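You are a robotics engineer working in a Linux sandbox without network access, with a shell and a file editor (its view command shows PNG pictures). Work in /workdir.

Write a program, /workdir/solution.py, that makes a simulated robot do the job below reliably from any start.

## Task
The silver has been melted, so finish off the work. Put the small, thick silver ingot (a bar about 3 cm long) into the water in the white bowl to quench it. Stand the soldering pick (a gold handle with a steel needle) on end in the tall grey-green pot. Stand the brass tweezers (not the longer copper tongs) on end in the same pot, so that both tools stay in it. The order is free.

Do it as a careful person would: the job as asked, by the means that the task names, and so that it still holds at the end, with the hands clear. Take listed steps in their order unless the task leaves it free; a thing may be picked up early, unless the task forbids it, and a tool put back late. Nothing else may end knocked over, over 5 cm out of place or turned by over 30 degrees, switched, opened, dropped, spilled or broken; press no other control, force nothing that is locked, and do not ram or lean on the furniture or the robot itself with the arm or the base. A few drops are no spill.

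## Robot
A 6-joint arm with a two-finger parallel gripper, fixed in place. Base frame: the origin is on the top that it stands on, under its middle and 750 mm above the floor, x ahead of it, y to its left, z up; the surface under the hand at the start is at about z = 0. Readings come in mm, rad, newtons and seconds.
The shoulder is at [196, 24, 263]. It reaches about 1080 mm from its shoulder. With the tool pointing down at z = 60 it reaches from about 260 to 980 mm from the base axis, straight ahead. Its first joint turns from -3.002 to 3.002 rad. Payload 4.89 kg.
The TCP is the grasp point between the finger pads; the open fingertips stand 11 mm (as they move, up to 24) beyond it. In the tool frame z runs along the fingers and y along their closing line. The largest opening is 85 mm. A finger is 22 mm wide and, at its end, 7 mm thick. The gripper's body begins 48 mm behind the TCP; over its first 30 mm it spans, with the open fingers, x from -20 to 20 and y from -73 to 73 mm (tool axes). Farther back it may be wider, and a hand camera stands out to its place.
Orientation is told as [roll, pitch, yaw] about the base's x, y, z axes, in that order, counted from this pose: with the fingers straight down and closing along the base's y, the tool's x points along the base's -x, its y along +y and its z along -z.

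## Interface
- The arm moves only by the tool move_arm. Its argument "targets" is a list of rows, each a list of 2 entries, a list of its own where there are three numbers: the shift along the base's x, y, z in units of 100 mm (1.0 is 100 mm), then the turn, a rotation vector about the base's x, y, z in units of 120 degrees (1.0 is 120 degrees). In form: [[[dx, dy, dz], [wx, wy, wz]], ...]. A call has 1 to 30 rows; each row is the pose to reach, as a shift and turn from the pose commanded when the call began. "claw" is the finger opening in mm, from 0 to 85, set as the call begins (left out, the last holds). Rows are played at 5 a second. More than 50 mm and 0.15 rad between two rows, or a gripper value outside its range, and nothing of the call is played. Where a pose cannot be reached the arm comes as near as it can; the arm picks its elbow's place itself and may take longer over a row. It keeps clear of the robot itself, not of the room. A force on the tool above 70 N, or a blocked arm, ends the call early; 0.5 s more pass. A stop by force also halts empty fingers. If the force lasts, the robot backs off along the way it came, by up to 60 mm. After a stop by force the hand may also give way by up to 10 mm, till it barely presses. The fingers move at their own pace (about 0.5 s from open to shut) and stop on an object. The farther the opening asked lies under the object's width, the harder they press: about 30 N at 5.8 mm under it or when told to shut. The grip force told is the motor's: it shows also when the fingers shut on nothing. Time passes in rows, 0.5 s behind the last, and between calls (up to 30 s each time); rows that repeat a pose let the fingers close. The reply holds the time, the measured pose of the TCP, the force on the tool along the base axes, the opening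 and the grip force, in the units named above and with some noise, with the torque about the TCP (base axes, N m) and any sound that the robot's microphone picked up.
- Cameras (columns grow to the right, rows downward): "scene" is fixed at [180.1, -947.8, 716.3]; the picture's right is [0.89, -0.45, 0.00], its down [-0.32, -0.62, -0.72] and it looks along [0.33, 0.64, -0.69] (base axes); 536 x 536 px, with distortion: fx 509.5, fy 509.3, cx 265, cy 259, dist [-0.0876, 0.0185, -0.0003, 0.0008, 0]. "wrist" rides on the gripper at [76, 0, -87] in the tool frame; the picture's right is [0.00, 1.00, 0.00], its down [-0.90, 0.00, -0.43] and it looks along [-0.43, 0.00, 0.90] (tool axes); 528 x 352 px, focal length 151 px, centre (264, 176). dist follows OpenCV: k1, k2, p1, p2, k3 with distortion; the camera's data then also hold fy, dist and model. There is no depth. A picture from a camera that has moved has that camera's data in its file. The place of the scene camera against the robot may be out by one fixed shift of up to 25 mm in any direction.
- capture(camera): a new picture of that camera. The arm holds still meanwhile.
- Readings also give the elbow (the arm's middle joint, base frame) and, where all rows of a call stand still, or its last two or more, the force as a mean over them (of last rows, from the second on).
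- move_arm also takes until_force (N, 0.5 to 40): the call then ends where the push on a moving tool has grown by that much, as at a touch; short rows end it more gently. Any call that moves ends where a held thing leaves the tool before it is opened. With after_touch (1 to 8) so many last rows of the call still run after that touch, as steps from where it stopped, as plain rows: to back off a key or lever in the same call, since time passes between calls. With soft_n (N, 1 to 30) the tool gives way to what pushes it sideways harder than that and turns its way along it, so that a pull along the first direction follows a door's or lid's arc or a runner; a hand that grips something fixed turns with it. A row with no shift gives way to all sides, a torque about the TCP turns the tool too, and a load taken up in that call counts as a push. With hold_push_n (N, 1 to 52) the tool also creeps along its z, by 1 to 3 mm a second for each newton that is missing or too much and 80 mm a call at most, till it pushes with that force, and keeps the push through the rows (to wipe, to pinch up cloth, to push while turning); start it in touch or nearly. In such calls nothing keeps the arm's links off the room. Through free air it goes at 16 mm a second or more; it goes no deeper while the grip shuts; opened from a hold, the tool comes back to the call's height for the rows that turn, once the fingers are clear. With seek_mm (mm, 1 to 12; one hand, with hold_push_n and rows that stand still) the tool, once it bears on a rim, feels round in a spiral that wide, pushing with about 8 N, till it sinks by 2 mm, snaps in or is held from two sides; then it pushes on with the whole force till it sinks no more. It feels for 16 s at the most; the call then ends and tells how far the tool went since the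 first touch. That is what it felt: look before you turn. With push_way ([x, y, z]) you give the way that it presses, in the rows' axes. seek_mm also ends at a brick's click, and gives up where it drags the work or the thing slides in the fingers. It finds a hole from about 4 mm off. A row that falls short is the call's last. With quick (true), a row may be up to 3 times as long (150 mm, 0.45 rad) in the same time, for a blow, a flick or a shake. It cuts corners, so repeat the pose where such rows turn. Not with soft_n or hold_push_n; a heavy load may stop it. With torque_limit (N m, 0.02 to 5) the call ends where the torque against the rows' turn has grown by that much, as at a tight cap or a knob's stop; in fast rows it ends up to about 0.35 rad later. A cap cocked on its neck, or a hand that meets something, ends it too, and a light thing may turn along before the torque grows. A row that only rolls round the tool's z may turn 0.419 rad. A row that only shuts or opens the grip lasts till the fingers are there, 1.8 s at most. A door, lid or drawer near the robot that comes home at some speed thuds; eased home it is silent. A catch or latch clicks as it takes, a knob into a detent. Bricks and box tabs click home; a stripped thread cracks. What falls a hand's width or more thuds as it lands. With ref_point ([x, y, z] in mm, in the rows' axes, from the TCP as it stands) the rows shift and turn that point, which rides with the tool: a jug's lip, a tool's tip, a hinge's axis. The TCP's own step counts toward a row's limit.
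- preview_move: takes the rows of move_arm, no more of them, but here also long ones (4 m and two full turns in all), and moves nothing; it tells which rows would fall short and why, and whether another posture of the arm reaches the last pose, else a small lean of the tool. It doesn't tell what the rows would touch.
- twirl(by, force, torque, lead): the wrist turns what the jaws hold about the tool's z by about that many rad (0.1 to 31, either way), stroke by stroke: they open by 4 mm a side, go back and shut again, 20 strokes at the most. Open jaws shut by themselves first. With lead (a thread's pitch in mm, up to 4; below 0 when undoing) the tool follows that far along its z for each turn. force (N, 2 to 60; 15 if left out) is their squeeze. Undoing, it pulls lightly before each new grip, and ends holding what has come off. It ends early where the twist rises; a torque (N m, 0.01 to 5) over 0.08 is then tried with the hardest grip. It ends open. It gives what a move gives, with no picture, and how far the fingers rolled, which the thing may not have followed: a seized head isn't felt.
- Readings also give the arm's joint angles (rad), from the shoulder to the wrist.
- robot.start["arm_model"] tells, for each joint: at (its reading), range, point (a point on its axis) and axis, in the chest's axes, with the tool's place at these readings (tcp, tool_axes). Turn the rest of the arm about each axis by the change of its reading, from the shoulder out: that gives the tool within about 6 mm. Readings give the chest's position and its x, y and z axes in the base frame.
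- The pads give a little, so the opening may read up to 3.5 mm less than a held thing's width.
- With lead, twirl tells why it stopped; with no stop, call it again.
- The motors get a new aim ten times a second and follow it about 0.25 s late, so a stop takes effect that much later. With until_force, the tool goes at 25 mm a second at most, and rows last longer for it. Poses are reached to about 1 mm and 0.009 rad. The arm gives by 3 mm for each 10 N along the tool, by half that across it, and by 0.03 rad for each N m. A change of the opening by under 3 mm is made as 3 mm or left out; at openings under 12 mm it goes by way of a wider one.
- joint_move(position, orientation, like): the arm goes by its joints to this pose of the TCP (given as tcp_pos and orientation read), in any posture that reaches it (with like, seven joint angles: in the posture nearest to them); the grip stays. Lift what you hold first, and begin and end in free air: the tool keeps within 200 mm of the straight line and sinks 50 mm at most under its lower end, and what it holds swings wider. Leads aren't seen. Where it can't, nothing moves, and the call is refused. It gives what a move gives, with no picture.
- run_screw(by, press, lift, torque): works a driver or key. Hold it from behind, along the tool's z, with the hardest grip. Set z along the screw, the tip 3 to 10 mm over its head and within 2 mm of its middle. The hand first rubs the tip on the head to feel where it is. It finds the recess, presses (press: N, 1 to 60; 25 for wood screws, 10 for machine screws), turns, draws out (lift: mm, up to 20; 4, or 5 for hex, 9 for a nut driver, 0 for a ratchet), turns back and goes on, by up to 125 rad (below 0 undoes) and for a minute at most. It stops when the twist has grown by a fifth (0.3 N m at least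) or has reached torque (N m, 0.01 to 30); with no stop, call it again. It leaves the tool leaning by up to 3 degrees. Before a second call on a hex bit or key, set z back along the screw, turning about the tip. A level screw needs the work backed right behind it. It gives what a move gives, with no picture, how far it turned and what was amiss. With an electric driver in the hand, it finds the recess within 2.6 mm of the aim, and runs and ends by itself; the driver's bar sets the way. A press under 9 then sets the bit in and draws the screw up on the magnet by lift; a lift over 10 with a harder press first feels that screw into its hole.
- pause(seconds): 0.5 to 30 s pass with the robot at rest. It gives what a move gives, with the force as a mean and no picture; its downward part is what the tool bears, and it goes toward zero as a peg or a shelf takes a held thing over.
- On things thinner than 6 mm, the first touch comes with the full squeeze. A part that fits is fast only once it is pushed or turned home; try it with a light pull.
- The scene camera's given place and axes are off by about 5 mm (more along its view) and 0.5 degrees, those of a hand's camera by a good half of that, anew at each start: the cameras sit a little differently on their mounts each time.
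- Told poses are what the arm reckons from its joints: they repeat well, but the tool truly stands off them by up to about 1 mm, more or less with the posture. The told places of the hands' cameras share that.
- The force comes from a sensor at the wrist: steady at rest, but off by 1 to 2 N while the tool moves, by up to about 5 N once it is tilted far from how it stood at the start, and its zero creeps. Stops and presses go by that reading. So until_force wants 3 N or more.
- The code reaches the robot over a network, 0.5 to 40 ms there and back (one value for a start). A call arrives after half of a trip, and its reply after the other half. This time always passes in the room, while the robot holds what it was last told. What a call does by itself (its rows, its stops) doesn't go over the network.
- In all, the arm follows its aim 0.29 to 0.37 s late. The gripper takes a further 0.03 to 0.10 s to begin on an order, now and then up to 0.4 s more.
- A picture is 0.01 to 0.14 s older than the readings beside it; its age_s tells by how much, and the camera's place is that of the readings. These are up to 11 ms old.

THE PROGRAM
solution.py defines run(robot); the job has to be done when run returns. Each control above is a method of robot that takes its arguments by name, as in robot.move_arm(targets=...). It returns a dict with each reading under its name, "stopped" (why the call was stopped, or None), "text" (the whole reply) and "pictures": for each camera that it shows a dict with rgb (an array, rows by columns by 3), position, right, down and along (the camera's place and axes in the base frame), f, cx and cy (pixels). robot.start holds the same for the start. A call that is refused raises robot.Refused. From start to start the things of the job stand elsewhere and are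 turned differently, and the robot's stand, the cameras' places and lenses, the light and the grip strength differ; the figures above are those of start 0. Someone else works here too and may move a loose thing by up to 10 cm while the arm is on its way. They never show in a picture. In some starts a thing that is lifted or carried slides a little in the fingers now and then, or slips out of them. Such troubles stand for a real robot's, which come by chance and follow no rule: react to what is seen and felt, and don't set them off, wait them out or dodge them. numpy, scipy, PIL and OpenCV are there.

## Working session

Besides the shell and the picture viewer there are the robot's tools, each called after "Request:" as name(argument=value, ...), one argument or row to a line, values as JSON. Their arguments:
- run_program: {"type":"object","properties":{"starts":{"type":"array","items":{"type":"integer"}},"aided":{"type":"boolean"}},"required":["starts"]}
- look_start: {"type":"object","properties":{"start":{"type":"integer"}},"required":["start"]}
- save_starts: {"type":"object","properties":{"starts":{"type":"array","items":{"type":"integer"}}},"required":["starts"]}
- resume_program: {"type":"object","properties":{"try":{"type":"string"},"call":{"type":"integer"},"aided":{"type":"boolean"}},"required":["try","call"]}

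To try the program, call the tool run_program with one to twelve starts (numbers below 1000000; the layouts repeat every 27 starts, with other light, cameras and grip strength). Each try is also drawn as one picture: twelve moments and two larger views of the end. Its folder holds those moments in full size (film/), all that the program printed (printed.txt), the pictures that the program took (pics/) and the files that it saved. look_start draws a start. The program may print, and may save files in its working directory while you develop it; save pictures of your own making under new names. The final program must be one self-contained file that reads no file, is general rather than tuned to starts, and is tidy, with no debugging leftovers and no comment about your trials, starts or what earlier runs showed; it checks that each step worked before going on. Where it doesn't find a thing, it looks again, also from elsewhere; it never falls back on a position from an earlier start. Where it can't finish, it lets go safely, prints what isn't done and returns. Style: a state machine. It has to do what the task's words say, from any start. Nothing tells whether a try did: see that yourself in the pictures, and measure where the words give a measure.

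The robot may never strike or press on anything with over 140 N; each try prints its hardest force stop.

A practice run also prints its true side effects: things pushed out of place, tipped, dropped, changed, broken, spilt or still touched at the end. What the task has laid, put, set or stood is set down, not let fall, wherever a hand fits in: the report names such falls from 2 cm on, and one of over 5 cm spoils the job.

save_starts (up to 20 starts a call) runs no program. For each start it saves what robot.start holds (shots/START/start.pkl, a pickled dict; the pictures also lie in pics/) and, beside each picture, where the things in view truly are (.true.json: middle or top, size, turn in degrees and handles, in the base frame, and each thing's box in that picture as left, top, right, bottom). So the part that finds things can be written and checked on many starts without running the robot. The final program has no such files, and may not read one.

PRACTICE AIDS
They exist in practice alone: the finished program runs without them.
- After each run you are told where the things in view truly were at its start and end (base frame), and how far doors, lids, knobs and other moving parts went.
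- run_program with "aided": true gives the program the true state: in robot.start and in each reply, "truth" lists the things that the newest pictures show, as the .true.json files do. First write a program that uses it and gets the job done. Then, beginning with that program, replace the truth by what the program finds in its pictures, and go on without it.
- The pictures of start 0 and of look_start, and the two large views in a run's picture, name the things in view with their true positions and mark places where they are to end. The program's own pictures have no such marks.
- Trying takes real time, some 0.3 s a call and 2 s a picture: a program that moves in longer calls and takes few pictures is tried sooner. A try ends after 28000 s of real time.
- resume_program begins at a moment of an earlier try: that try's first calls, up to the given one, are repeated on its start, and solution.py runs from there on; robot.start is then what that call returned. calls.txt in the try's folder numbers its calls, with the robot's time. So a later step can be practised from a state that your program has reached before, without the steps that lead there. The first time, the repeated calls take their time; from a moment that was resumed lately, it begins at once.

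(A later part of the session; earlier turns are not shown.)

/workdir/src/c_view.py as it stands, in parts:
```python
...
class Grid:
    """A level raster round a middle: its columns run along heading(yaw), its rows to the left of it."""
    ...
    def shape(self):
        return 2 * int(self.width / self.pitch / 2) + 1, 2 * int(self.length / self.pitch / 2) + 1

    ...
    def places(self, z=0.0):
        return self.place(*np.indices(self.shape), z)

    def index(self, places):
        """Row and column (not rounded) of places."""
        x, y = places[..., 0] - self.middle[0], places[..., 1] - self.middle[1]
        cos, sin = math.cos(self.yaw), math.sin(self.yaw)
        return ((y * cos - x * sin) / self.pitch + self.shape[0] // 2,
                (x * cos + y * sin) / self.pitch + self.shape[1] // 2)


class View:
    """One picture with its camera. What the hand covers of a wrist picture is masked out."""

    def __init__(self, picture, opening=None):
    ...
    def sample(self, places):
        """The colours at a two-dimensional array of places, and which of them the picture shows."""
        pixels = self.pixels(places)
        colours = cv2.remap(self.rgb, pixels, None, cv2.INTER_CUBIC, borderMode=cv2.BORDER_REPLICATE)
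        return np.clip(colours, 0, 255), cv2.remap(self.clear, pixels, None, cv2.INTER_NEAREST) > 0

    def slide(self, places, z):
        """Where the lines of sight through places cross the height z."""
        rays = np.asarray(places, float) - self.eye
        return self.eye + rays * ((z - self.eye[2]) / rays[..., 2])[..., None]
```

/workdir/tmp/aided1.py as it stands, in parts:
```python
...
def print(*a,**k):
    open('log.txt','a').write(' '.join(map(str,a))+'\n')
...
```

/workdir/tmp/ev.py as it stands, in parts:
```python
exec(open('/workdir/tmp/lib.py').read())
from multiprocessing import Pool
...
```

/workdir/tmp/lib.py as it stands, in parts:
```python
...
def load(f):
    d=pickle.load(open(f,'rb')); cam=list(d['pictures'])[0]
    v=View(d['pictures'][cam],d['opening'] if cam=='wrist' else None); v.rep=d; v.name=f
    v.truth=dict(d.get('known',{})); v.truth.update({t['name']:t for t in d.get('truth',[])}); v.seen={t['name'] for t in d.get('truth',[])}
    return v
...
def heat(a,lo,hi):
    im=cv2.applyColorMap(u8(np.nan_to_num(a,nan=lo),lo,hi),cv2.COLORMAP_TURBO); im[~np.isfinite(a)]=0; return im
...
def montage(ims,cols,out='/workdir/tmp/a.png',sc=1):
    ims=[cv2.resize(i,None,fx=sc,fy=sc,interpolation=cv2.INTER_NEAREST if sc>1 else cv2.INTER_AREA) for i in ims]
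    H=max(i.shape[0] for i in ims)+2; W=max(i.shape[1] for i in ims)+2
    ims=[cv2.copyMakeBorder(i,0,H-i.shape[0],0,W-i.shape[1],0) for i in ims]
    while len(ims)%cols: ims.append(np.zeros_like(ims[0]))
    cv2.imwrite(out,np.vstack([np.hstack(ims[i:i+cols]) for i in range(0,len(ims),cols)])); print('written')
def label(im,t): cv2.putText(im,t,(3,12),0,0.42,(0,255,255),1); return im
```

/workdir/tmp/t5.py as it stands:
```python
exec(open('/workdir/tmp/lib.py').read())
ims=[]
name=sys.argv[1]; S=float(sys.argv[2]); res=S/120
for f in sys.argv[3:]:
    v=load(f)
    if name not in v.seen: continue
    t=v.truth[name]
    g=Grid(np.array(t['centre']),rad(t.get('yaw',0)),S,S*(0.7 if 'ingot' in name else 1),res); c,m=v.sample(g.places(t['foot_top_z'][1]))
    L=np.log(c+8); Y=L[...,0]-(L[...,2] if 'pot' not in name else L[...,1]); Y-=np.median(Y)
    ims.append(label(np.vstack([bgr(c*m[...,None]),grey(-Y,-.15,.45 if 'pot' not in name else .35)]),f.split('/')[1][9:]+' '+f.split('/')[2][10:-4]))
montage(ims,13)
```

Request:
run_program(
  starts=[21,22,23,24,25,26,27,28,29,30],
  aided=true,
)

```text
start 21: the program ran to its end; ended at 178 s after 126 calls; force stops 0; side effects: silver ingot was let fall 4 cm into its place; picture: runs/008_start21/film.png
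truly, at the start (base frame, mm): silver ingot middle [480.0, -640.0, 26.0], turned 0.0 degrees; quench bowl middle [606.0, -573.0, 23.0], turned 88.0 degrees; soldering pick middle [323.0, -516.0, 4.0], turned 133.0 degrees; brush pot middle [467.0, -401.0, 43.0], turned 175.0 degrees; brass tweezers middle [279.0, -510.0, 5.0], turned 136.0 degrees; third hand jaw middle [161.0, -370.0, 76.0], turned to -0.0 degrees (shut 0.0, open 10.0); third hand arm middle [199.0, -360.0, 69.0], turned to 0.0 degrees (shut -25.0, open 50.0); third hand swivel middle [229.0, -340.0, 68.0], turned to 0.0 degrees (shut -80.0, open 80.0); soldering block middle [44.0, -542.0, 36.0], turned 21.0 degrees; brass tweezers arm middle [273.0, -511.0, 5.0], turned to -0.0 degrees (shut 0.0, open 4.0); short silver offcut middle [272.0, -556.0, 0.0], turned 0.0 degrees; soldering board middle [35.0, -499.0, 22.0], turned 0.0 degrees; long silver offcut middle [269.0, -570.0, 0.0], turned 0.0 degrees; silver star plate middle [324.0, -464.0, 0.0], turned 0.0 degrees; third hand stand middle [228.0, -340.0, 31.0], turned 0.0 degrees; wire rack middle [23.0, -507.0, 7.0], turned 0.0 degrees
truly, at the end (base frame, mm): silver ingot middle [457.0, -556.0, 6.0], turned 36.0 degrees; quench bowl middle [606.0, -573.0, 23.0], turned 88.0 degrees; soldering pick middle [367.0, -582.0, 4.0], turned 139.0 degrees; brush pot middle [467.0, -401.0, 43.0], turned 175.0 degrees; brass tweezers middle [405.0, -620.0, 10.0], turned -94.0 degrees; torch igniter button middle [575.0, -365.0, 147.0], slid to -0.0 (shut 0.0, open 5.0); torch gas knob middle [600.0, -365.0, 125.0], turned to 0.0 degrees (shut 0.0, open 120.0); butane blowtorch middle [559.0, -365.0, 72.0], turned 0.0 degrees; silver star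 plate middle [385.0, -480.0, 0.0], turned 0.0 degrees; silver star plate middle [356.0, -486.0, 0.0], turned 0.0 degrees; lilac case lid middle [403.0, -222.0, 72.0], turned to -0.0 degrees (shut 0.0, open 105.0); silver star plate middle [324.0, -464.0, 0.0], turned 0.0 degrees; lilac case middle [403.0, -222.0, 34.0], turned 0.0 degrees; brass tweezers arm middle [405.0, -624.0, 14.0], turned to -0.0 degrees (shut 0.0, open 4.0); third hand swivel middle [229.0, -340.0, 68.0], turned to 0.0 degrees (shut -80.0, open 80.0); wide silver ring middle [680.0, -390.0, 10.0], turned 0.0 degrees
truly, parts that move: third hand jaw turns from 0 (shut) to 10 (open) degrees: -0 at the start, -0 to -0 on the way, -0 at the end; third hand arm turns from -25 (shut) to 50 (open) degrees: 0 at the start, 0 to 0 on the way, 0 at the end; third hand swivel turns from -80 (shut) to 80 (open) degrees: 0 at the start, 0 to 0 on the way, 0 at the end; brass tweezers arm turns from 0 (shut) to 4 (open) degrees: -0 at the start, -0 to 3.6 on the way, -0 at the end; third silver bezel strip bend turns from 0 (shut) to 80 (open) degrees: 0 at the start, 0 to 0 on the way, 0 at the end; second silver bezel strip bend turns from 0 (shut) to 80 (open) degrees: 0 at the start, 0 to 0 on the way, 0 at the end; first silver bezel strip bend turns from 0 (shut) to 80 (open) degrees: 0 at the start, 0 to 0 on the way, 0 at the end; torch igniter button slides from 0 (shut) to 5 (open) mm: -0 at the start, -0 to -0 on the way, -0 at the end

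start 22: the program ran to its end; ended at 180 s after 126 calls; force stops 0; side effects: silver ingot was let fall 3 cm into its place; picture: runs/008_start22/film.png
truly, at the start (base frame, mm): silver ingot middle [480.0, -640.0, 26.0], turned 0.0 degrees; quench bowl middle [631.0, -549.0, 23.0], turned 116.0 degrees; soldering pick middle [323.0, -516.0, 4.0], turned 133.0 degrees; brush pot middle [486.0, -511.0, 43.0], turned 8.0 degrees; brass tweezers middle [279.0, -510.0, 5.0], turned 136.0 degrees; soldering block middle [44.0, -542.0, 36.0], turned 21.0 degrees; clear pot middle [-43.0, -618.0, 39.0], turned 0.0 degrees; soldering board middle [35.0, -499.0, 22.0], turned 0.0 degrees; steel stake middle [-85.0, -612.0, 55.0], turned 0.0 degrees; third hand jaw middle [161.0, -370.0, 76.0], turned to -0.0 degrees (shut 0.0, open 10.0); wire rack middle [23.0, -507.0, 7.0], turned 0.0 degrees; third hand arm middle [199.0, -360.0, 69.0], turned to 0.0 degrees (shut -25.0, open 50.0); long silver offcut middle [269.0, -570.0, 0.0], turned 0.0 degrees; third hand swivel middle [229.0, -340.0, 68.0], turned to 0.0 degrees (shut -80.0, open 80.0); short silver offcut middle [272.0, -556.0, 0.0], turned 0.0 degrees; brass tweezers arm middle [273.0, -511.0, 5.0], turned to -0.0 degrees (shut 0.0, open 4.0)
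truly, at the end (base frame, mm): silver ingot middle [323.0, -468.0, 8.0], turned 140.0 degrees; quench bowl middle [631.0, -549.0, 23.0], turned 116.0 degrees; soldering pick middle [344.0, -618.0, 4.0], turned -92.0 degrees; brush pot middle [486.0, -511.0, 43.0], turned 8.0 degrees; brass tweezers middle [468.0, -407.0, 2.0], turned -75.0 degrees; torch igniter button middle [575.0, -365.0, 147.0], slid to -0.0 (shut 0.0, open 5.0); torch gas knob middle [600.0, -365.0, 125.0], turned to 0.0 degrees (shut 0.0, open 120.0); butane blowtorch middle [559.0, -365.0, 72.0], turned 0.0 degrees; brass tweezers arm middle [469.0, -411.0, 6.0], turned to -0.0 degrees (shut 0.0, open 4.0); silver star plate middle [385.0, -480.0, 0.0], turned 0.0 degrees; charcoal block middle [480.0, -640.0, 10.0], turned 0.0 degrees; silver star plate middle [356.0, -486.0, 0.0], turned 0.0 degrees; fourth silver bezel strip bend middle [359.0, -592.0, 1.0], turned to 0.0 degrees (shut 0.0, open 80.0); narrow silver ring middle [680.0, -435.0, 7.0], turned 0.0 degrees; second silver bezel strip bend middle [330.0, -605.0, 1.0], turned to 0.0 degrees (shut 0.0, open 80.0); wide silver ring middle [680.0, -390.0, 10.0], turned 0.0 degrees
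truly, parts that move: third hand jaw turns from 0 (shut) to 10 (open) degrees: -0 at the start, -0 to -0 on the way, -0 at the end; third hand arm turns from -25 (shut) to 50 (open) degrees: 0 at the start, 0 to 0 on the way, 0 at the end; third hand swivel turns from -80 (shut) to 80 (open) degrees: 0 at the start, 0 to 0 on the way, 0 at the end; brass tweezers arm turns from 0 (shut) to 4 (open) degrees: -0 at the start, -0 to 3.6 on the way, -0 at the end; first silver bezel strip bend turns from 0 (shut) to 80 (open) degrees: 0 at the start, 0 to 0 on the way, 0 at the end; second silver bezel strip bend turns from 0 (shut) to 80 (open) degrees: 0 at the start, 0 to 0 on the way, 0 at the end; third silver bezel strip bend turns from 0 (shut) to 80 (open) degrees: 0 at the start, -2.6 to 0 on the way, -2.6 at the end; fourth silver bezel strip bend turns from 0 (shut) to 80 (open) degrees: 0 at the start, 0 to 0 on the way, 0 at the end

start 23: the program ran to its end; ended at 189 s after 129 calls; force stops 0; side effects: silver ingot was let fall 3 cm into its place; picture: runs/008_start23/film.png
truly, at the start (base frame, mm): silver ingot middle [480.0, -640.0, 26.0], turned 0.0 degrees; quench bowl middle [611.0, -584.0, 23.0], turned -17.0 degrees; soldering pick middle [323.0, -516.0, 4.0], turned 133.0 degrees; brush pot middle [445.0, -524.0, 43.0], turned -35.0 degrees; brass tweezers middle [279.0, -510.0, 5.0], turned 136.0 degrees; lilac case lid middle [403.0, -222.0, 72.0], turned to -0.0 degrees (shut 0.0, open 105.0); torch igniter button middle [575.0, -365.0, 147.0], slid to -0.0 (shut 0.0, open 5.0); butane can middle [700.0, -180.0, 83.0], turned 0.0 degrees; lilac case middle [403.0, -222.0, 34.0], turned 0.0 degrees; torch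 gas knob middle [600.0, -365.0, 125.0], turned to 0.0 degrees (shut 0.0, open 120.0); butane blowtorch middle [559.0, -365.0, 72.0], turned 0.0 degrees; steel heat shield middle [255.0, -239.0, 35.0], turned 0.0 degrees; third hand swivel middle [229.0, -340.0, 68.0], turned to 0.0 degrees (shut -80.0, open 80.0)
truly, at the end (base frame, mm): silver ingot middle [318.0, -616.0, 6.0], turned -45.0 degrees; quench bowl middle [611.0, -584.0, 23.0], turned -17.0 degrees; soldering pick middle [417.0, -382.0, 4.0], turned -8.0 degrees; brush pot middle [445.0, -524.0, 43.0], turned -35.0 degrees; brass tweezers middle [393.0, -443.0, 5.0], turned -46.0 degrees; silver star plate middle [385.0, -480.0, 0.0], turned 0.0 degrees; silver star plate middle [356.0, -486.0, 0.0], turned 0.0 degrees; torch igniter button middle [575.0, -365.0, 147.0], slid to -0.0 (shut 0.0, open 5.0); fourth silver bezel strip bend middle [359.0, -592.0, 3.0], turned to 0.0 degrees (shut 0.0, open 80.0); third silver bezel strip bend middle [346.0, -598.0, 1.0], turned to 0.2 degrees (shut 0.0, open 80.0); silver star plate middle [324.0, -464.0, 0.0], turned 0.0 degrees; charcoal block middle [480.0, -640.0, 10.0], turned 0.0 degrees; second silver bezel strip bend middle [330.0, -605.0, 0.0], turned to -0.5 degrees (shut 0.0, open 80.0); torch gas knob middle [600.0, -365.0, 125.0], turned to 0.0 degrees (shut 0.0, open 120.0); butane blowtorch middle [559.0, -365.0, 72.0], turned 0.0 degrees; short silver offcut middle [272.0, -556.0, 0.0], turned 0.0 degrees
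truly, parts that move: lilac case lid turns from 0 (shut) to 105 (open) degrees: -0 at the start, -0 to -0 on the way, -0 at the end; torch igniter button slides from 0 (shut) to 5 (open) mm: -0 at the start, -0 to -0 on the way, -0 at the end; torch gas knob turns from 0 (shut) to 120 (open) degrees: 0 at the start, 0 to 0 on the way, 0 at the end; third hand swivel turns from -80 (shut) to 80 (open) degrees: 0 at the start, 0 to 0 on the way, 0 at the end; first silver bezel strip bend turns from 0 (shut) to 80 (open) degrees: 0 at the start, -2.3 to 0 on the way, -2.3 at the end; second silver bezel strip bend turns from 0 (shut) to 80 (open) degrees: 0 at the start, -0.5 to 0 on the way, -0.5 at the end; third silver bezel strip bend turns from 0 (shut) to 80 (open) degrees: 0 at the start, 0 to 0.2 on the way, 0.2 at the end; fourth silver bezel strip bend turns from 0 (shut) to 80 (open) degrees: 0 at the start, 0 to 0 on the way, 0 at the end

start 24: the program ran to its end; ended at 196 s after 127 calls; force stops 0; side effects: none; picture: runs/008_start24/film.png
truly, at the start (base frame, mm): silver ingot middle [480.0, -640.0, 26.0], turned 0.0 degrees; quench bowl middle [607.0, -637.0, 23.0], turned -179.0 degrees; soldering pick middle [323.0, -516.0, 4.0], turned 133.0 degrees; brush pot middle [510.0, -461.0, 43.0], turned 21.0 degrees; brass tweezers middle [279.0, -510.0, 5.0], turned 136.0 degrees; torch igniter button middle [575.0, -365.0, 147.0], slid to -0.0 (shut 0.0, open 5.0); torch gas knob middle [600.0, -365.0, 125.0], turned to 0.0 degrees (shut 0.0, open 120.0); butane blowtorch middle [559.0, -365.0, 72.0], turned 0.0 degrees; lilac case lid middle [403.0, -222.0, 72.0], turned to -0.0 degrees (shut 0.0, open 105.0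); third hand swivel middle [229.0, -340.0, 68.0], turned to 0.0 degrees (shut -80.0, open 80.0); silver star plate middle [385.0, -480.0, 0.0], turned 0.0 degrees; silver star plate middle [356.0, -486.0, 0.0], turned 0.0 degrees; third hand arm middle [199.0, -360.0, 69.0], turned to 0.0 degrees (shut -25.0, open 50.0); silver star plate middle [324.0, -464.0, 0.0], turned 0.0 degrees; lilac case middle [403.0, -222.0, 34.0], turned 0.0 degrees; third hand jaw middle [161.0, -370.0, 76.0], turned to -0.0 degrees (shut 0.0, open 10.0)
truly, at the end (base frame, mm): silver ingot middle [480.0, -640.0, 26.0], turned 0.0 degrees; quench bowl middle [607.0, -637.0, 23.0], turned -179.0 degrees; soldering pick middle [628.0, -498.0, 9.0], turned 58.0 degrees; brush pot middle [510.0, -461.0, 43.0], turned 21.0 degrees; brass tweezers middle [398.0, -599.0, 5.0], turned -19.0 degrees; torch igniter button middle [575.0, -365.0, 147.0], slid to -0.0 (shut 0.0, open 5.0); torch gas knob middle [600.0, -365.0, 125.0], turned to 0.0 degrees (shut 0.0, open 120.0); butane blowtorch middle [559.0, -365.0, 72.0], turned 0.0 degrees; silver star plate middle [385.0, -480.0, 0.0], turned 0.0 degrees; brass tweezers arm middle [403.0, -596.0, 5.0], turned to -0.0 degrees (shut 0.0, open 4.0); charcoal block middle [480.0, -640.0, 10.0], turned 0.0 degrees; silver star plate middle [356.0, -486.0, 0.0], turned 0.0 degrees; narrow silver ring middle [680.0, -435.0, 7.0], turned 0.0 degrees; silver star plate middle [324.0, -464.0, 0.0], turned 0.0 degrees; wide silver ring middle [680.0, -390.0, 10.0], turned 0.0 degrees; blackened silver ring middle [712.0, -440.0, 8.0], turned 0.0 degrees
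truly, parts that move: torch igniter button slides from 0 (shut) to 5 (open) mm: -0 at the start, -0 to -0 on the way, -0 at the end; torch gas knob turns from 0 (shut) to 120 (open) degrees: 0 at the start, 0 to 0 on the way, 0 at the end; lilac case lid turns from 0 (shut) to 105 (open) degrees: -0 at the start, -0 to -0 on the way, -0 at the end; third hand swivel turns from -80 (shut) to 80 (open) degrees: 0 at the start, 0 to 0 on the way, 0 at the end; third hand arm turns from -25 (shut) to 50 (open) degrees: 0 at the start, 0 to 0 on the way, 0 at the end; third hand jaw turns from 0 (shut) to 10 (open) degrees: -0 at the start, -0 to -0 on the way, -0 at the end; brass tweezers arm turns from 0 (shut) to 4 (open) degrees: -0 at the start, -0 to 3.6 on the way, -0 at the end; fourth silver bezel strip bend turns from 0 (shut) to 80 (open) degrees: 0 at the start, 0 to 0 on the way, 0 at the end

start 25: the program ran to its end; ended at 191 s after 127 calls; force stops 0; side effects: pick was dropped, not set down; picture: runs/008_start25/film.png
truly, at the start (base frame, mm): silver ingot middle [480.0, -640.0, 26.0], turned 0.0 degrees; quench bowl middle [652.0, -565.0, 23.0], turned -45.0 degrees; soldering pick middle [323.0, -516.0, 4.0], turned 133.0 degrees; brush pot middle [389.0, -349.0, 43.0], turned 86.0 degrees; brass tweezers middle [279.0, -510.0, 5.0], turned 136.0 degrees; lilac case lid middle [403.0, -222.0, 72.0], turned to -0.0 degrees (shut 0.0, open 105.0); torch igniter button middle [575.0, -365.0, 147.0], slid to -0.0 (shut 0.0, open 5.0); lilac case middle [403.0, -222.0, 34.0], turned 0.0 degrees; torch gas knob middle [600.0, -365.0, 125.0], turned to 0.0 degrees (shut 0.0, open 120.0); steel heat shield middle [255.0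, -239.0, 35.0], turned 0.0 degrees; butane blowtorch middle [559.0, -365.0, 72.0], turned 0.0 degrees; butane can middle [700.0, -180.0, 83.0], turned 0.0 degrees; third hand swivel middle [229.0, -340.0, 68.0], turned to 0.0 degrees (shut -80.0, open 80.0); third hand arm middle [199.0, -360.0, 69.0], turned to 0.0 degrees (shut -25.0, open 50.0)
truly, at the end (base frame, mm): silver ingot middle [583.0, -540.0, 6.0], turned -40.0 degrees; quench bowl middle [652.0, -565.0, 23.0], turned -45.0 degrees; soldering pick middle [366.0, -580.0, 4.0], turned -13.0 degrees; brush pot middle [389.0, -349.0, 43.0], turned 86.0 degrees; brass tweezers middle [386.0, -580.0, 12.0], turned -61.0 degrees; torch igniter button middle [575.0, -365.0, 147.0], slid to -0.0 (shut 0.0, open 5.0); lilac case lid middle [403.0, -222.0, 72.0], turned to -0.0 degrees (shut 0.0, open 105.0); torch gas knob middle [600.0, -365.0, 125.0], turned to 0.0 degrees (shut 0.0, open 120.0); butane blowtorch middle [559.0, -365.0, 72.0], turned 0.0 degrees; lilac case middle [403.0, -222.0, 34.0], turned 0.0 degrees; silver star plate middle [385.0, -480.0, 0.0], turned 0.0 degrees; third hand swivel middle [229.0, -340.0, 68.0], turned to 0.0 degrees (shut -80.0, open 80.0); silver star plate middle [356.0, -486.0, 0.0], turned 0.0 degrees; silver star plate middle [324.0, -464.0, 0.0], turned 0.0 degrees; steel heat shield middle [255.0, -239.0, 35.0], turned 0.0 degrees; third hand arm middle [199.0, -360.0, 69.0], turned to 0.0 degrees (shut -25.0, open 50.0)
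truly, parts that move: lilac case lid turns from 0 (shut) to 105 (open) degrees: -0 at the start, -0 to -0 on the way, -0 at the end; torch igniter button slides from 0 (shut) to 5 (open) mm: -0 at the start, -0 to -0 on the way, -0 at the end; torch gas knob turns from 0 (shut) to 120 (open) degrees: 0 at the start, 0 to 0 on the way, 0 at the end; third hand swivel turns from -80 (shut) to 80 (open) degrees: 0 at the start, 0 to 0 on the way, 0 at the end; third hand arm turns from -25 (shut) to 50 (open) degrees: 0 at the start, 0 to 0 on the way, 0 at the end; fourth silver bezel strip bend turns from 0 (shut) to 80 (open) degrees: 0 at the start, 0 to 0 on the way, 0 at the end; third silver bezel strip bend turns from 0 (shut) to 80 (open) degrees: 0 at the start, 0 to 0 on the way, 0 at the end; second silver bezel strip bend turns from 0 (shut) to 80 (open) degrees: 0 at the start, 0 to 0 on the way, 0 at the end

start 26: the program ran to its end; ended at 180 s after 130 calls; force stops 0; side effects: none; picture: runs/008_start26/film.png
truly, at the start (base frame, mm): silver ingot middle [480.0, -640.0, 26.0], turned 0.0 degrees; quench bowl middle [631.0, -546.0, 23.0], turned -160.0 degrees; soldering pick middle [323.0, -516.0, 4.0], turned 133.0 degrees; brush pot middle [372.0, -392.0, 43.0], turned 57.0 degrees; brass tweezers middle [279.0, -510.0, 5.0], turned 136.0 degrees; torch igniter button middle [575.0, -365.0, 147.0], slid to -0.0 (shut 0.0, open 5.0); torch gas knob middle [600.0, -365.0, 125.0], turned to 0.0 degrees (shut 0.0, open 120.0); butane blowtorch middle [559.0, -365.0, 72.0], turned 0.0 degrees; lilac case lid middle [403.0, -222.0, 72.0], turned to -0.0 degrees (shut 0.0, open 105.0); lilac case middle [403.0, -222.0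, 34.0], turned 0.0 degrees; silver star plate middle [385.0, -480.0, 0.0], turned 0.0 degrees; thin silver offcut middle [414.0, -503.0, 0.0], turned 0.0 degrees; third hand swivel middle [229.0, -340.0, 68.0], turned to 0.0 degrees (shut -80.0, open 80.0); wide silver ring middle [680.0, -390.0, 10.0], turned 0.0 degrees; butane can middle [700.0, -180.0, 83.0], turned 0.0 degrees; short silver wire middle [399.0, -517.0, 0.0], turned 0.0 degrees
truly, at the end (base frame, mm): silver ingot middle [541.0, -548.0, 6.0], turned 12.0 degrees; quench bowl middle [631.0, -546.0, 23.0], turned -160.0 degrees; soldering pick middle [419.0, -528.0, 4.0], turned -169.0 degrees; brush pot middle [372.0, -392.0, 43.0], turned 57.0 degrees; brass tweezers middle [279.0, -512.0, 2.0], turned 141.0 degrees; third hand swivel middle [229.0, -340.0, 68.0], turned to 0.0 degrees (shut -80.0, open 80.0); third hand arm middle [199.0, -360.0, 69.0], turned to 0.0 degrees (shut -25.0, open 50.0); silver star plate middle [324.0, -464.0, 0.0], turned 0.0 degrees; silver star plate middle [356.0, -486.0, 0.0], turned 0.0 degrees; silver star plate middle [385.0, -480.0, 0.0], turned 0.0 degrees; third hand jaw middle [161.0, -370.0, 76.0], turned to -0.0 degrees (shut 0.0, open 10.0); third hand stand middle [228.0, -340.0, 31.0], turned 0.0 degrees; brass tweezers arm middle [276.0, -509.0, 6.0], turned to -0.0 degrees (shut 0.0, open 4.0); lilac case lid middle [403.0, -222.0, 72.0], turned to -0.0 degrees (shut 0.0, open 105.0); thin silver offcut middle [414.0, -503.0, 0.0], turned 0.0 degrees; short silver wire middle [399.0, -517.0, 0.0], turned 0.0 degrees
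truly, parts that move: torch igniter button slides from 0 (shut) to 5 (open) mm: -0 at the start, -0 to -0 on the way, -0 at the end; torch gas knob turns from 0 (shut) to 120 (open) degrees: 0 at the start, 0 to 0 on the way, 0 at the end; lilac case lid turns from 0 (shut) to 105 (open) degrees: -0 at the start, -0 to -0 on the way, -0 at the end; third hand swivel turns from -80 (shut) to 80 (open) degrees: 0 at the start, 0 to 0 on the way, 0 at the end; fourth silver bezel strip bend turns from 0 (shut) to 80 (open) degrees: 0 at the start, 0 to 0 on the way, 0 at the end; third silver bezel strip bend turns from 0 (shut) to 80 (open) degrees: 0 at the start, 0 to 0 on the way, 0 at the end; second silver bezel strip bend turns from 0 (shut) to 80 (open) degrees: 0 at the start, 0 to 0 on the way, 0 at the end; brass tweezers arm turns from 0 (shut) to 4 (open) degrees: -0 at the start, -0 to 3.6 on the way, -0 at the end

start 27: the program ran to its end; ended at 196 s after 134 calls; force stops 0; side effects: none; picture: runs/008_start27/film.png
truly, at the start (base frame, mm): silver ingot middle [530.0, -640.0, 26.0], turned 0.0 degrees; quench bowl middle [682.0, -551.0, 23.0], turned -72.0 degrees; soldering pick middle [373.0, -516.0, 4.0], turned 133.0 degrees; brush pot middle [548.0, -465.0, 43.0], turned -98.0 degrees; brass tweezers middle [329.0, -510.0, 5.0], turned 136.0 degrees; lilac case lid middle [453.0, -222.0, 72.0], turned to -0.0 degrees (shut 0.0, open 105.0); lilac case middle [453.0, -222.0, 34.0], turned 0.0 degrees; steel heat shield middle [305.0, -239.0, 35.0], turned 0.0 degrees; third hand swivel middle [279.0, -340.0, 68.0], turned to 0.0 degrees (shut -80.0, open 80.0); torch igniter button middle [625.0, -365.0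, 147.0], slid to -0.0 (shut 0.0, open 5.0); third hand arm middle [249.0, -360.0, 69.0], turned to 0.0 degrees (shut -25.0, open 50.0); torch gas knob middle [650.0, -365.0, 125.0], turned to 0.0 degrees (shut 0.0, open 120.0); third hand jaw middle [211.0, -370.0, 76.0], turned to -0.0 degrees (shut 0.0, open 10.0); third hand stand middle [278.0, -340.0, 31.0], turned 0.0 degrees; butane blowtorch middle [609.0, -365.0, 72.0], turned 0.0 degrees; butane can middle [750.0, -180.0, 83.0], turned 0.0 degrees
truly, at the end (base frame, mm): silver ingot middle [407.0, -614.0, 6.0], turned 38.0 degrees; quench bowl middle [682.0, -551.0, 23.0], turned -72.0 degrees; soldering pick middle [412.0, -428.0, 4.0], turned -164.0 degrees; brush pot middle [548.0, -465.0, 43.0], turned -98.0 degrees; brass tweezers middle [400.0, -387.0, 5.0], turned -16.0 degrees; torch igniter button middle [625.0, -365.0, 147.0], slid to -0.0 (shut 0.0, open 5.0); torch gas knob middle [650.0, -365.0, 125.0], turned to 0.0 degrees (shut 0.0, open 120.0); butane blowtorch middle [609.0, -365.0, 72.0], turned 0.0 degrees; silver star plate middle [435.0, -480.0, 0.0], turned 0.0 degrees; narrow silver ring middle [730.0, -435.0, 7.0], turned 0.0 degrees; wide silver ring middle [730.0, -390.0, 10.0], turned 0.0 degrees; silver star plate middle [406.0, -486.0, 0.0], turned 0.0 degrees; brass tweezers arm middle [405.0, -384.0, 5.0], turned to -0.0 degrees (shut 0.0, open 4.0); charcoal block middle [530.0, -640.0, 10.0], turned 0.0 degrees; blackened silver ring middle [762.0, -440.0, 8.0], turned 0.0 degrees; silver star plate middle [374.0, -464.0, 0.0], turned 0.0 degrees
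truly, parts that move: lilac case lid turns from 0 (shut) to 105 (open) degrees: -0 at the start, -0 to -0 on the way, -0 at the end; third hand swivel turns from -80 (shut) to 80 (open) degrees: 0 at the start, 0 to 0 on the way, 0 at the end; torch igniter button slides from 0 (shut) to 5 (open) mm: -0 at the start, -0 to -0 on the way, -0 at the end; third hand arm turns from -25 (shut) to 50 (open) degrees: 0 at the start, 0 to 0 on the way, 0 at the end; torch gas knob turns from 0 (shut) to 120 (open) degrees: 0 at the start, 0 to 0 on the way, 0 at the end; third hand jaw turns from 0 (shut) to 10 (open) degrees: -0 at the start, -0 to -0 on the way, -0 at the end; brass tweezers arm turns from 0 (shut) to 4 (open) degrees: -0 at the start, -0 to 3.6 on the way, -0 at the end; fourth silver bezel strip bend turns from 0 (shut) to 80 (open) degrees: 0 at the start, 0 to 0 on the way, 0 at the end

start 28: the program ran to its end; ended at 200 s after 132 calls; force stops 0; side effects: none; picture: runs/008_start28/film.png
truly, at the start (base frame, mm): silver ingot middle [480.0, -640.0, 26.0], turned 0.0 degrees; quench bowl middle [653.0, -627.0, 23.0], turned -111.0 degrees; soldering pick middle [323.0, -516.0, 4.0], turned 133.0 degrees; brush pot middle [493.0, -474.0, 43.0], turned -138.0 degrees; brass tweezers middle [279.0, -510.0, 5.0], turned 136.0 degrees; third hand arm middle [199.0, -360.0, 69.0], turned to 0.0 degrees (shut -25.0, open 50.0); third hand jaw middle [161.0, -370.0, 76.0], turned to -0.0 degrees (shut 0.0, open 10.0); third hand swivel middle [229.0, -340.0, 68.0], turned to 0.0 degrees (shut -80.0, open 80.0); brass tweezers arm middle [273.0, -511.0, 5.0], turned to -0.0 degrees (shut 0.0, open 4.0); silver star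 plate middle [324.0, -464.0, 0.0], turned 0.0 degrees; third hand stand middle [228.0, -340.0, 31.0], turned 0.0 degrees; silver star plate middle [356.0, -486.0, 0.0], turned 0.0 degrees; long silver offcut middle [269.0, -570.0, 0.0], turned 0.0 degrees; silver star plate middle [385.0, -480.0, 0.0], turned 0.0 degrees; torch igniter button middle [575.0, -365.0, 147.0], slid to -0.0 (shut 0.0, open 5.0); soldering block middle [44.0, -542.0, 36.0], turned 21.0 degrees
truly, at the end (base frame, mm): silver ingot middle [335.0, -567.0, 15.0], turned -143.0 degrees; quench bowl middle [653.0, -627.0, 23.0], turned -111.0 degrees; soldering pick middle [329.0, -447.0, 5.0], turned 47.0 degrees; brush pot middle [493.0, -474.0, 43.0], turned -138.0 degrees; brass tweezers middle [520.0, -641.0, 2.0], turned -78.0 degrees; torch igniter button middle [575.0, -365.0, 147.0], slid to -0.0 (shut 0.0, open 5.0); torch gas knob middle [600.0, -365.0, 125.0], turned to 0.0 degrees (shut 0.0, open 120.0); butane blowtorch middle [559.0, -365.0, 72.0], turned 0.0 degrees; silver star plate middle [385.0, -480.0, 0.0], turned 0.0 degrees; silver star plate middle [356.0, -486.0, 0.0], turned 0.0 degrees; silver star plate middle [324.0, -464.0, 0.0], turned 0.0 degrees; charcoal block middle [477.0, -641.0, 10.0], turned 1.0 degrees; brass tweezers arm middle [521.0, -645.0, 6.0], turned to -0.0 degrees (shut 0.0, open 4.0); long silver offcut middle [269.0, -570.0, 0.0], turned 0.0 degrees; lilac case lid middle [403.0, -222.0, 72.0], turned to -0.0 degrees (shut 0.0, open 105.0); narrow silver ring middle [680.0, -435.0, 7.0], turned 0.0 degrees
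truly, parts that move: third hand arm turns from -25 (shut) to 50 (open) degrees: 0 at the start, 0 to 0 on the way, 0 at the end; third hand jaw turns from 0 (shut) to 10 (open) degrees: -0 at the start, -0 to -0 on the way, -0 at the end; third hand swivel turns from -80 (shut) to 80 (open) degrees: 0 at the start, 0 to 0 on the way, 0 at the end; brass tweezers arm turns from 0 (shut) to 4 (open) degrees: -0 at the start, -0 to 3.6 on the way, -0 at the end; torch igniter button slides from 0 (shut) to 5 (open) mm: -0 at the start, -0 to -0 on the way, -0 at the end; torch gas knob turns from 0 (shut) to 120 (open) degrees: 0 at the start, 0 to 0 on the way, 0 at the end; lilac case lid turns from 0 (shut) to 105 (open) degrees: -0 at the start, -0 to -0 on the way, -0 at the end; fourth silver bezel strip bend turns from 0 (shut) to 80 (open) degrees: 0 at the start, 0 to 0 on the way, 0 at the end

start 29: the program ran to its end; ended at 172 s after 123 calls; force stops 0; side effects: wire short was pushed out of place; wire long was pushed out of place; silver ingot was let fall 4 cm into its place; picture: runs/008_start29/film.png
truly, at the start (base frame, mm): silver ingot middle [430.0, -640.0, 26.0], turned 0.0 degrees; quench bowl middle [467.0, -482.0, 23.0], turned 4.0 degrees; soldering pick middle [273.0, -516.0, 4.0], turned 133.0 degrees; brush pot middle [313.0, -339.0, 43.0], turned -105.0 degrees; brass tweezers middle [229.0, -510.0, 5.0], turned 136.0 degrees; steel stake middle [-135.0, -612.0, 55.0], turned 0.0 degrees; clear pot middle [-93.0, -618.0, 39.0], turned 0.0 degrees; soldering block middle [-6.0, -542.0, 36.0], turned 21.0 degrees; copper tongs middle [-289.0, -555.0, 6.0], turned 90.0 degrees; wire rack middle [-27.0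, -507.0, 7.0], turned 0.0 degrees; copper tongs arm middle [-304.0, -549.0, 6.0], turned to -0.0 degrees (shut 0.0, open 9.0); soldering board middle [-15.0, -499.0, 22.0], turned 0.0 degrees; pickle pot lid middle [-415.0, -540.0, 125.0], turned 0.0 degrees; pickle pot dial middle [-415.0, -623.0, 33.0], turned to 0.0 degrees (shut 0.0, open 90.0); pickle pot middle [-415.0, -542.0, 54.0], turned 0.0 degrees
truly, at the end (base frame, mm): silver ingot middle [366.0, -515.0, 7.0], turned -46.0 degrees; quench bowl middle [467.0, -482.0, 23.0], turned 4.0 degrees; soldering pick middle [313.0, -594.0, 4.0], turned -126.0 degrees; brush pot middle [313.0, -339.0, 43.0], turned -105.0 degrees; brass tweezers middle [328.0, -564.0, 13.0], turned 158.0 degrees; lilac case lid middle [353.0, -222.0, 72.0], turned to -0.0 degrees (shut 0.0, open 105.0); lilac case middle [353.0, -222.0, 34.0], turned 0.0 degrees; third hand swivel middle [179.0, -340.0, 68.0], turned to 0.0 degrees (shut -80.0, open 80.0); steel heat shield middle [205.0, -239.0, 35.0], turned 0.0 degrees; torch igniter button middle [525.0, -365.0, 147.0], slid to -0.0 (shut 0.0, open 5.0); third hand arm middle [149.0, -360.0, 69.0], turned to 0.0 degrees (shut -25.0, open 50.0); third hand stand middle [178.0, -340.0, 31.0], turned 0.0 degrees; butane blowtorch middle [509.0, -365.0, 72.0], turned 0.0 degrees; torch gas knob middle [550.0, -365.0, 125.0], turned to 0.0 degrees (shut 0.0, open 120.0); silver star plate middle [274.0, -464.0, 0.0], turned 0.0 degrees; third hand jaw middle [111.0, -370.0, 76.0], turned to -0.0 degrees (shut 0.0, open 10.0)
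truly, parts that move: copper tongs arm turns from 0 (shut) to 9 (open) degrees: -0 at the start, -0 to -0 on the way, -0 at the end; pickle pot dial turns from 0 (shut) to 90 (open) degrees: 0 at the start, 0 to 0 on the way, 0 at the end; brass tweezers arm turns from 0 (shut) to 4 (open) degrees: -0 at the start, -0 to 3.6 on the way, -0 at the end; third hand arm turns from -25 (shut) to 50 (open) degrees: 0 at the start, 0 to 0 on the way, 0 at the end; third hand jaw turns from 0 (shut) to 10 (open) degrees: -0 at the start, -0 to -0 on the way, -0 at the end; third hand swivel turns from -80 (shut) to 80 (open) degrees: 0 at the start, 0 to 0 on the way, 0 at the end; torch igniter button slides from 0 (shut) to 5 (open) mm: -0 at the start, -0 to -0 on the way, -0 at the end; torch gas knob turns from 0 (shut) to 120 (open) degrees: 0 at the start, 0 to 0 on the way, 0 at the end

start 30: the program ran to its end; ended at 198 s after 130 calls; force stops 0; side effects: none; picture: runs/008_start30/film.png
truly, at the start (base frame, mm): silver ingot middle [480.0, -640.0, 26.0], turned 0.0 degrees; quench bowl middle [501.0, -500.0, 23.0], turned -46.0 degrees; soldering pick middle [323.0, -516.0, 4.0], turned 133.0 degrees; brush pot middle [436.0, -355.0, 43.0], turned -93.0 degrees; brass tweezers middle [279.0, -510.0, 5.0], turned 136.0 degrees; third hand jaw middle [161.0, -370.0, 76.0], turned to -0.0 degrees (shut 0.0, open 10.0); soldering block middle [44.0, -542.0, 36.0], turned 21.0 degrees; third hand arm middle [199.0, -360.0, 69.0], turned to 0.0 degrees (shut -25.0, open 50.0); third hand swivel middle [229.0, -340.0, 68.0], turned to 0.0 degrees (shut -80.0, open 80.0); soldering board middle [35.0, -499.0, 22.0], turned 0.0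 degrees; brass tweezers arm middle [273.0, -511.0, 5.0], turned to -0.0 degrees (shut 0.0, open 4.0); long silver offcut middle [269.0, -570.0, 0.0], turned 0.0 degrees; short silver offcut middle [272.0, -556.0, 0.0], turned 0.0 degrees; wire rack middle [23.0, -507.0, 7.0], turned 0.0 degrees; silver bezel strip middle [296.0, -622.0, 1.0], turned 0.0 degrees; clear pot middle [-43.0, -618.0, 39.0], turned 0.0 degrees
truly, at the end (base frame, mm): silver ingot middle [402.0, -604.0, 6.0], turned 56.0 degrees; quench bowl middle [501.0, -500.0, 23.0], turned -46.0 degrees; soldering pick middle [633.0, -496.0, 12.0], turned 51.0 degrees; brush pot middle [436.0, -355.0, 43.0], turned -93.0 degrees; brass tweezers middle [317.0, -423.0, 5.0], turned 145.0 degrees; torch igniter button middle [575.0, -365.0, 147.0], slid to -0.0 (shut 0.0, open 5.0); torch gas knob middle [600.0, -365.0, 125.0], turned to 0.0 degrees (shut 0.0, open 120.0); butane blowtorch middle [559.0, -365.0, 72.0], turned 0.0 degrees; lilac case lid middle [403.0, -222.0, 72.0], turned to -0.0 degrees (shut 0.0, open 105.0); silver star plate middle [385.0, -480.0, 0.0], turned 0.0 degrees; lilac case middle [403.0, -222.0, 34.0], turned 0.0 degrees; brass tweezers arm middle [312.0, -424.0, 5.0], turned to -0.0 degrees (shut 0.0, open 4.0); silver star plate middle [356.0, -486.0, 0.0], turned 0.0 degrees; silver star plate middle [324.0, -464.0, 0.0], turned 0.0 degrees; third hand swivel middle [229.0, -340.0, 68.0], turned to 0.0 degrees (shut -80.0, open 80.0); third hand arm middle [199.0, -360.0, 69.0], turned to 0.0 degrees (shut -25.0, open 50.0)
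truly, parts that move: third hand jaw turns from 0 (shut) to 10 (open) degrees: -0 at the start, -0 to -0 on the way, -0 at the end; third hand arm turns from -25 (shut) to 50 (open) degrees: 0 at the start, 0 to 0 on the way, 0 at the end; third hand swivel turns from -80 (shut) to 80 (open) degrees: 0 at the start, 0 to 0 on the way, 0 at the end; brass tweezers arm turns from 0 (shut) to 4 (open) degrees: -0 at the start, -0 to 3.6 on the way, -0 at the end; fourth silver bezel strip bend turns from 0 (shut) to 80 (open) degrees: 0 at the start, 0 to 0 on the way, 0 at the end; third silver bezel strip bend turns from 0 (shut) to 80 (open) degrees: 0 at the start, 0 to 0 on the way, 0 at the end; second silver bezel strip bend turns from 0 (shut) to 80 (open) degrees: 0 at the start, 0 to 0 on the way, 0 at the end; first silver bezel strip bend turns from 0 (shut) to 80 (open) degrees: 0 at the start, 0 to 0 on the way, 0 at the end
```

```bash
cd /workdir; for r in runs/008*; do echo $r $(grep -v '^\(silver ingot\|soldering pick\|brass tweezers\) [0-9]' $r/log.txt | cut -c1-80 | tr '\n' ';'); done; du -sh runs; df -h /workdir | tail -1; ls src tmp
```

```text
runs/008_start21
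runs/008_start22
runs/008_start23
runs/008_start24 unreachable Pose(place=array([ 388.2809835, -380.9249056, 53.1369476]), yaw=2.;
runs/008_start25 short stopped in row 16: the held thing left the tool; the commanded pose is now;
runs/008_start26 short stopped in row 3: the held thing left the tool; the commanded pose is now ;
runs/008_start27
runs/008_start28 short None;
runs/008_start29 short None;
runs/008_start30
1.1G	runs
/dev/vda        252G  2.6G   79G   4% /
src:
a_head.py
b_arm.py
c_view.py
collect.py
d_find.py
dev.py

tmp:
a.png
aided1.py
b.png
base.py
ev.py
lib.py
m0.png
m1.png
m2.png
m3.png
m4.png
mont.py
pm.py
st1.py
t1.py
t2.py
t3.py
t4.py
t5.py
vis.py
wm.py
```

```bash
cd /workdir; cat runs/008_start25/log.txt runs/008_start26/log.txt; grep -n -i "left\|claw" runs/008_start25/calls.txt | cut -c1-170 | sed -n 8,30p; head -c 600 runs/008_start25/calls.txt
```

```text
silver ingot 13.9
soldering pick 7.6
short stopped in row 16: the held thing left the tool; the commanded pose is now the measured one
brass tweezers 2.3
silver ingot 13.9
soldering pick 7.6
brass tweezers 0.0
short stopped in row 3: the held thing left the tool; the commanded pose is now the measured one
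1 4.7 s move_arm
2 5.5 s move_arm
3 6.4 s move_arm
4 6.4 s capture
5 7.7 s move_arm
6 7.7 s capture
7 9.0 s move_arm
8 9.0 s capture
9 13.7 s move_arm
10 15.8 s move_arm
11 16.6 s move_arm
12 16.6 s capture
13 17.9 s move_arm
14 17.9 s capture
15 19.2 s move_arm
16 19.2 s capture
17 24.0 s move_arm
18 25.3 s move_arm
19 26.1 s move_arm
20 26.2 s capture
21 27.4 s move_arm
22 27.5 s capture
23 28.7 s move_arm
24 28.8 s capture
25 33.4 s move_arm
26 33.5 s capture
27 34.5 s move_arm
28 34.6 s capture
29 37.0 s move_arm
30 37.9 s move_arm
31 37.9 s capture
32 39.2 s move_arm
33 39.2 s capture
34 
```

```bash
cd /workdir; cat >> src/c_view.py <<'EOF'


def pair_heights(first, second, grid):
    """Heights of what first sees in the direction of each table cell; the views differ by a level shift."""
    shift = second.eye - first.eye
    baseline, eye = math.hypot(shift[0], shift[1]), first.eye[2]
    rows = Grid(first.eye, math.atan2(shift[1], shift[0]), grid.length + 300, grid.width, grid.pitch)
    (left, left_seen), (right, right_seen) = (view.sample(rows.places()) for view in (first, second))
    least = -int(0.8 * baseline / rows.pitch)
    count = 16 * math.ceil((2.0 * baseline / rows.pitch - least) / 16)
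    matcher = cv2.StereoSGBM_create(least, count, 5, P1=600, P2=2400, disp12MaxDiff=1, preFilterCap=31,
                                    uniquenessRatio=8, speckleWindowSize=30, speckleRange=1,
                                    mode=cv2.STEREO_SGBM_MODE_HH)
    disparity = matcher.compute(*((255 * (image / 255) ** 0.6).astype(np.uint8) for image in (left, right))) / 16
    row, column = np.indices(disparity.shape)
    column = np.clip(np.round(column - disparity).astype(int), 0, disparity.shape[1] - 1)
    good = (disparity >= least) & left_seen & right_seen[row, column]
    parallax = np.where(good, disparity * rows.pitch, np.nan)
    return rows.read(eye * parallax / (baseline + parallax), grid.places())


class Scan:
    """Three views from the corners of a level L, and the heights that both pairs agree on."""

    def __init__(self, views):
        self.views = views
        self.grid = Grid(views[0].eye, 0.0, 900.0, 900.0, 2.0)
        first, second = (pair_heights(views[0], other, self.grid) for other in views[1:])
        mean = (first + second) / 2
        self.heights = np.where((np.abs(first - second) < 12) | (np.maximum(first, second) < -40), mean, np.nan)

    def heights_towards(self, places):
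        """The height of what the first view shows in the direction of places; NaN if not measured."""
        return self.grid.read(self.heights, self.views[0].slide(places, 0.0))

    def points(self):
        known = np.isfinite(self.heights)
        return self.views[0].slide(self.grid.places()[known], np.maximum(self.heights[known], -30.0))
EOF
python - <<'EOF'
s=open('/workdir/src/c_view.py').read()
s=s.replace('''                (x * cos + y * sin) / self.pitch + self.shape[1] // 2)
''','''                (x * cos + y * sin) / self.pitch + self.shape[1] // 2)

    def read(self, image, places, outside=np.nan):
        """The values of an image on this grid at places."""
        return ndimage.map_coordinates(image, self.index(places), order=0, cval=outside)
''')
open('/workdir/src/c_view.py','w').write(s)
EOF
cat >> tmp/lib.py <<'EOF'
def triple(f):
    n=int(os.path.basename(f)[1:3]); return [load(glob.glob(os.path.dirname(f)+f'/c{n+k:02d}*')[0]) for k in range(3)]
def scan(f):
    c=f'/workdir/tmp/cache/{f.replace("/","_")}.npy'; vs=triple(f); s=Scan.__new__(Scan)
    if os.path.exists(c): s.views=vs; s.grid=Grid(vs[0].eye,0.0,900.,900.,2.0); s.heights=np.load(c)
    else: s.__init__(vs); np.save(c,s.heights.astype(np.float32))
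    return s
EOF
mkdir -p tmp/cache; cat > tmp/st2.py <<'EOF'
exec(open('/workdir/tmp/lib.py').read())
ims=[]
for run in sys.argv[1:]:
    g=Grid(np.array([420,-450,0.]),0,900,640,4.0); H=np.full(g.shape,np.nan); out=[]
    fs=[f for f in sorted(glob.glob(f'runs/{run}/*0.pkl')) if 'ipre' not in f]
    for k,f in enumerate(fs):
        s=scan(f); P=s.points(); out.append(np.median(P[abs(P[:,2])<15,2]).round(1))
        if k>=5: continue
        r,c=np.round(g.index(P)).astype(int); ok=(r>=0)&(r<g.shape[0])&(c>=0)&(c<g.shape[1])
        h=np.full(g.shape,np.nan); np.fmax.at(h,(r[ok],c[ok]),P[ok,2]); H=np.fmax(H,h)
    print(run,*out); ims.append(label(heat(H,-20,180)[::-1].copy(),run))
montage(ims,4,sc=1.75)
EOF
python tmp/st2.py 008_start2{1,2,3,4,5,6,7,8,9} 008_start30 007_start18 007_start20
```

```text
008_start21 0.5 0.0 0.8 0.0 0.4 1.0 0.4 0.0 0.4 0.0
008_start22 1.0 1.0 1.2 2.3 2.3 1.5 2.7 3.1 4.2 1.9
008_start23 0.5 1.5 1.9 1.2 2.3 1.5 1.2 4.5 1.2 0.4
008_start24 0.0 0.0 0.4 0.4 0.4 0.5 0.0 0.4 0.8 0.0
008_start25 0.5 1.0 0.4 0.4 1.2 0.5 0.4 0.8 0.4 0.4
008_start26 0.0 1.0 1.9 1.9 2.7 1.0 2.7 3.1 1.6 2.3
008_start27 -0.5 0.0 0.4 0.0 0.0 -0.5 -0.4 0.0 0.8 0.0
008_start28 0.0 0.0 0.4 -0.8 -0.8 0.0 0.0 -0.8 -0.4 0.0
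008_start29 -1.5 -3.0 -5.3 -4.8 -8.7 -3.6 -4.8 -1.9 -2.3 -5.1
008_start30 0.0 0.0 0.4 -0.0 0.0 0.0 0.0 0.4 0.0 0.4
007_start18 -1.0 0.4 0.0 -0.8 -0.5 -0.4 0.0 -0.4
007_start20 0.0 0.0 0.0 0.0 0.0 0.4 0.0 0.0
written
```

View /workdir/tmp/a.png

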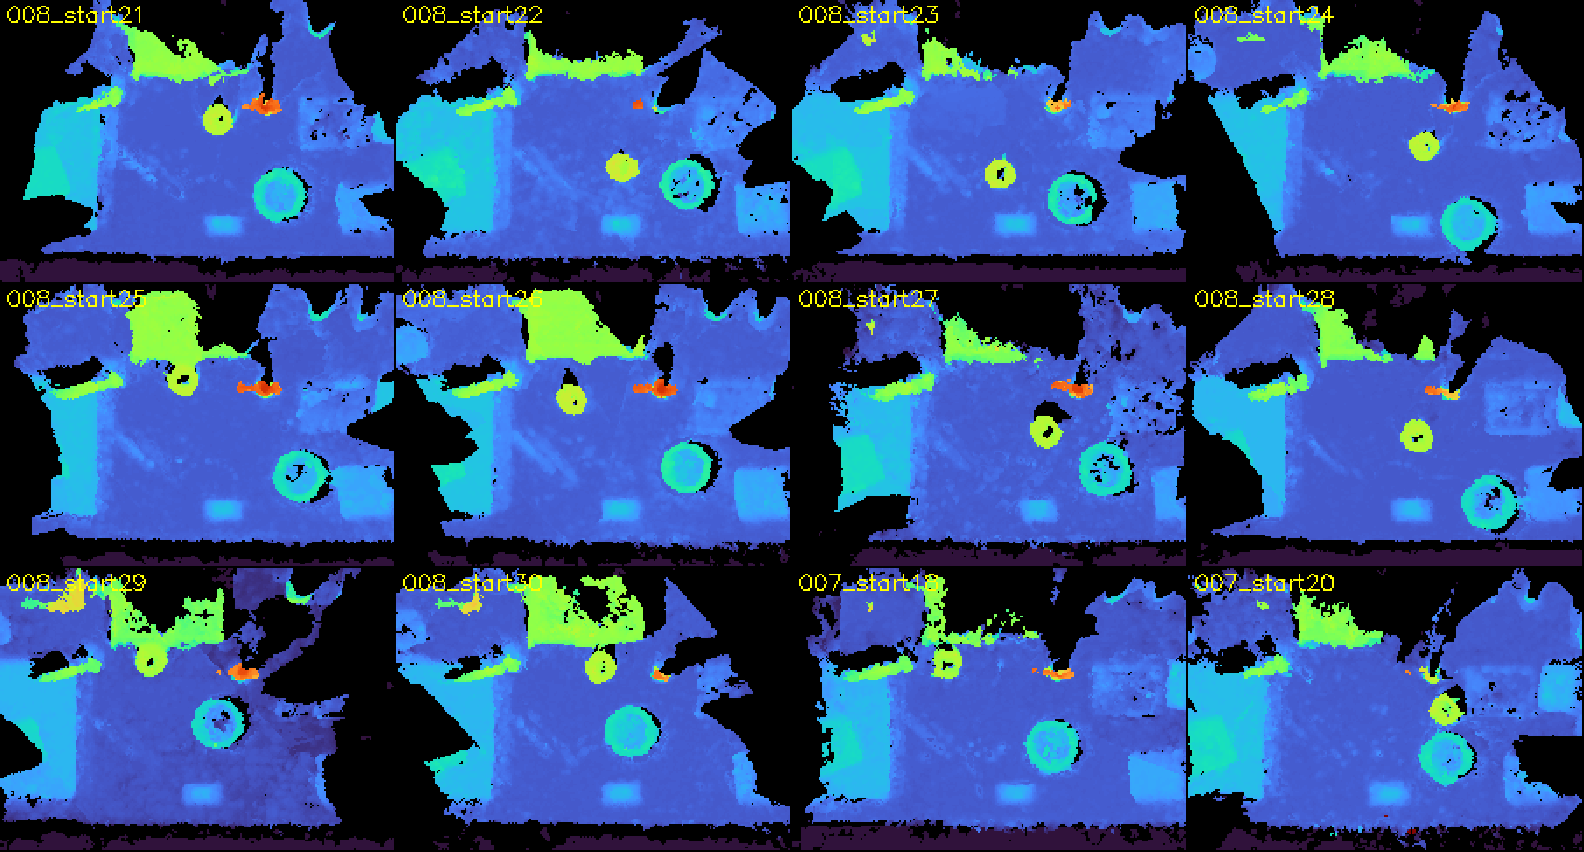

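```bash
cd /workdir; python tmp/t5.py 'brush pot' 120 $(ls runs/008*/*sp0* | awk 'NR%2==0') $(for r in runs/008_start2[1-6]; do ls $r/*high0* | head -1; done) $(for r in runs/006*; do ls $r/*_over.pkl | sed -n '1p;$p'; done) runs/006*/*scene_survey* $(for r in runs/006_start1[0-5]; do ls $r/*_top.pkl | tail -1; done); cp tmp/a.png tmp/b.png;  python tmp/t5.py 'quench bowl' 170 $(ls runs/008*/*sp0* | awk 'NR%2==1') $(for r in runs/008_start2[1-9]; do ls $r/*high0* | head -1; done) runs/006*/*_iover.pkl runs/006*/*scene_survey*; python -c "
import cv2,numpy as np
cv2.imwrite('/workdir/tmp/a.png',np.vstack([cv2.imread('/workdir/tmp/b.png'),cv2.imread('/workdir/tmp/a.png')]))"
```

```text
written
written
```

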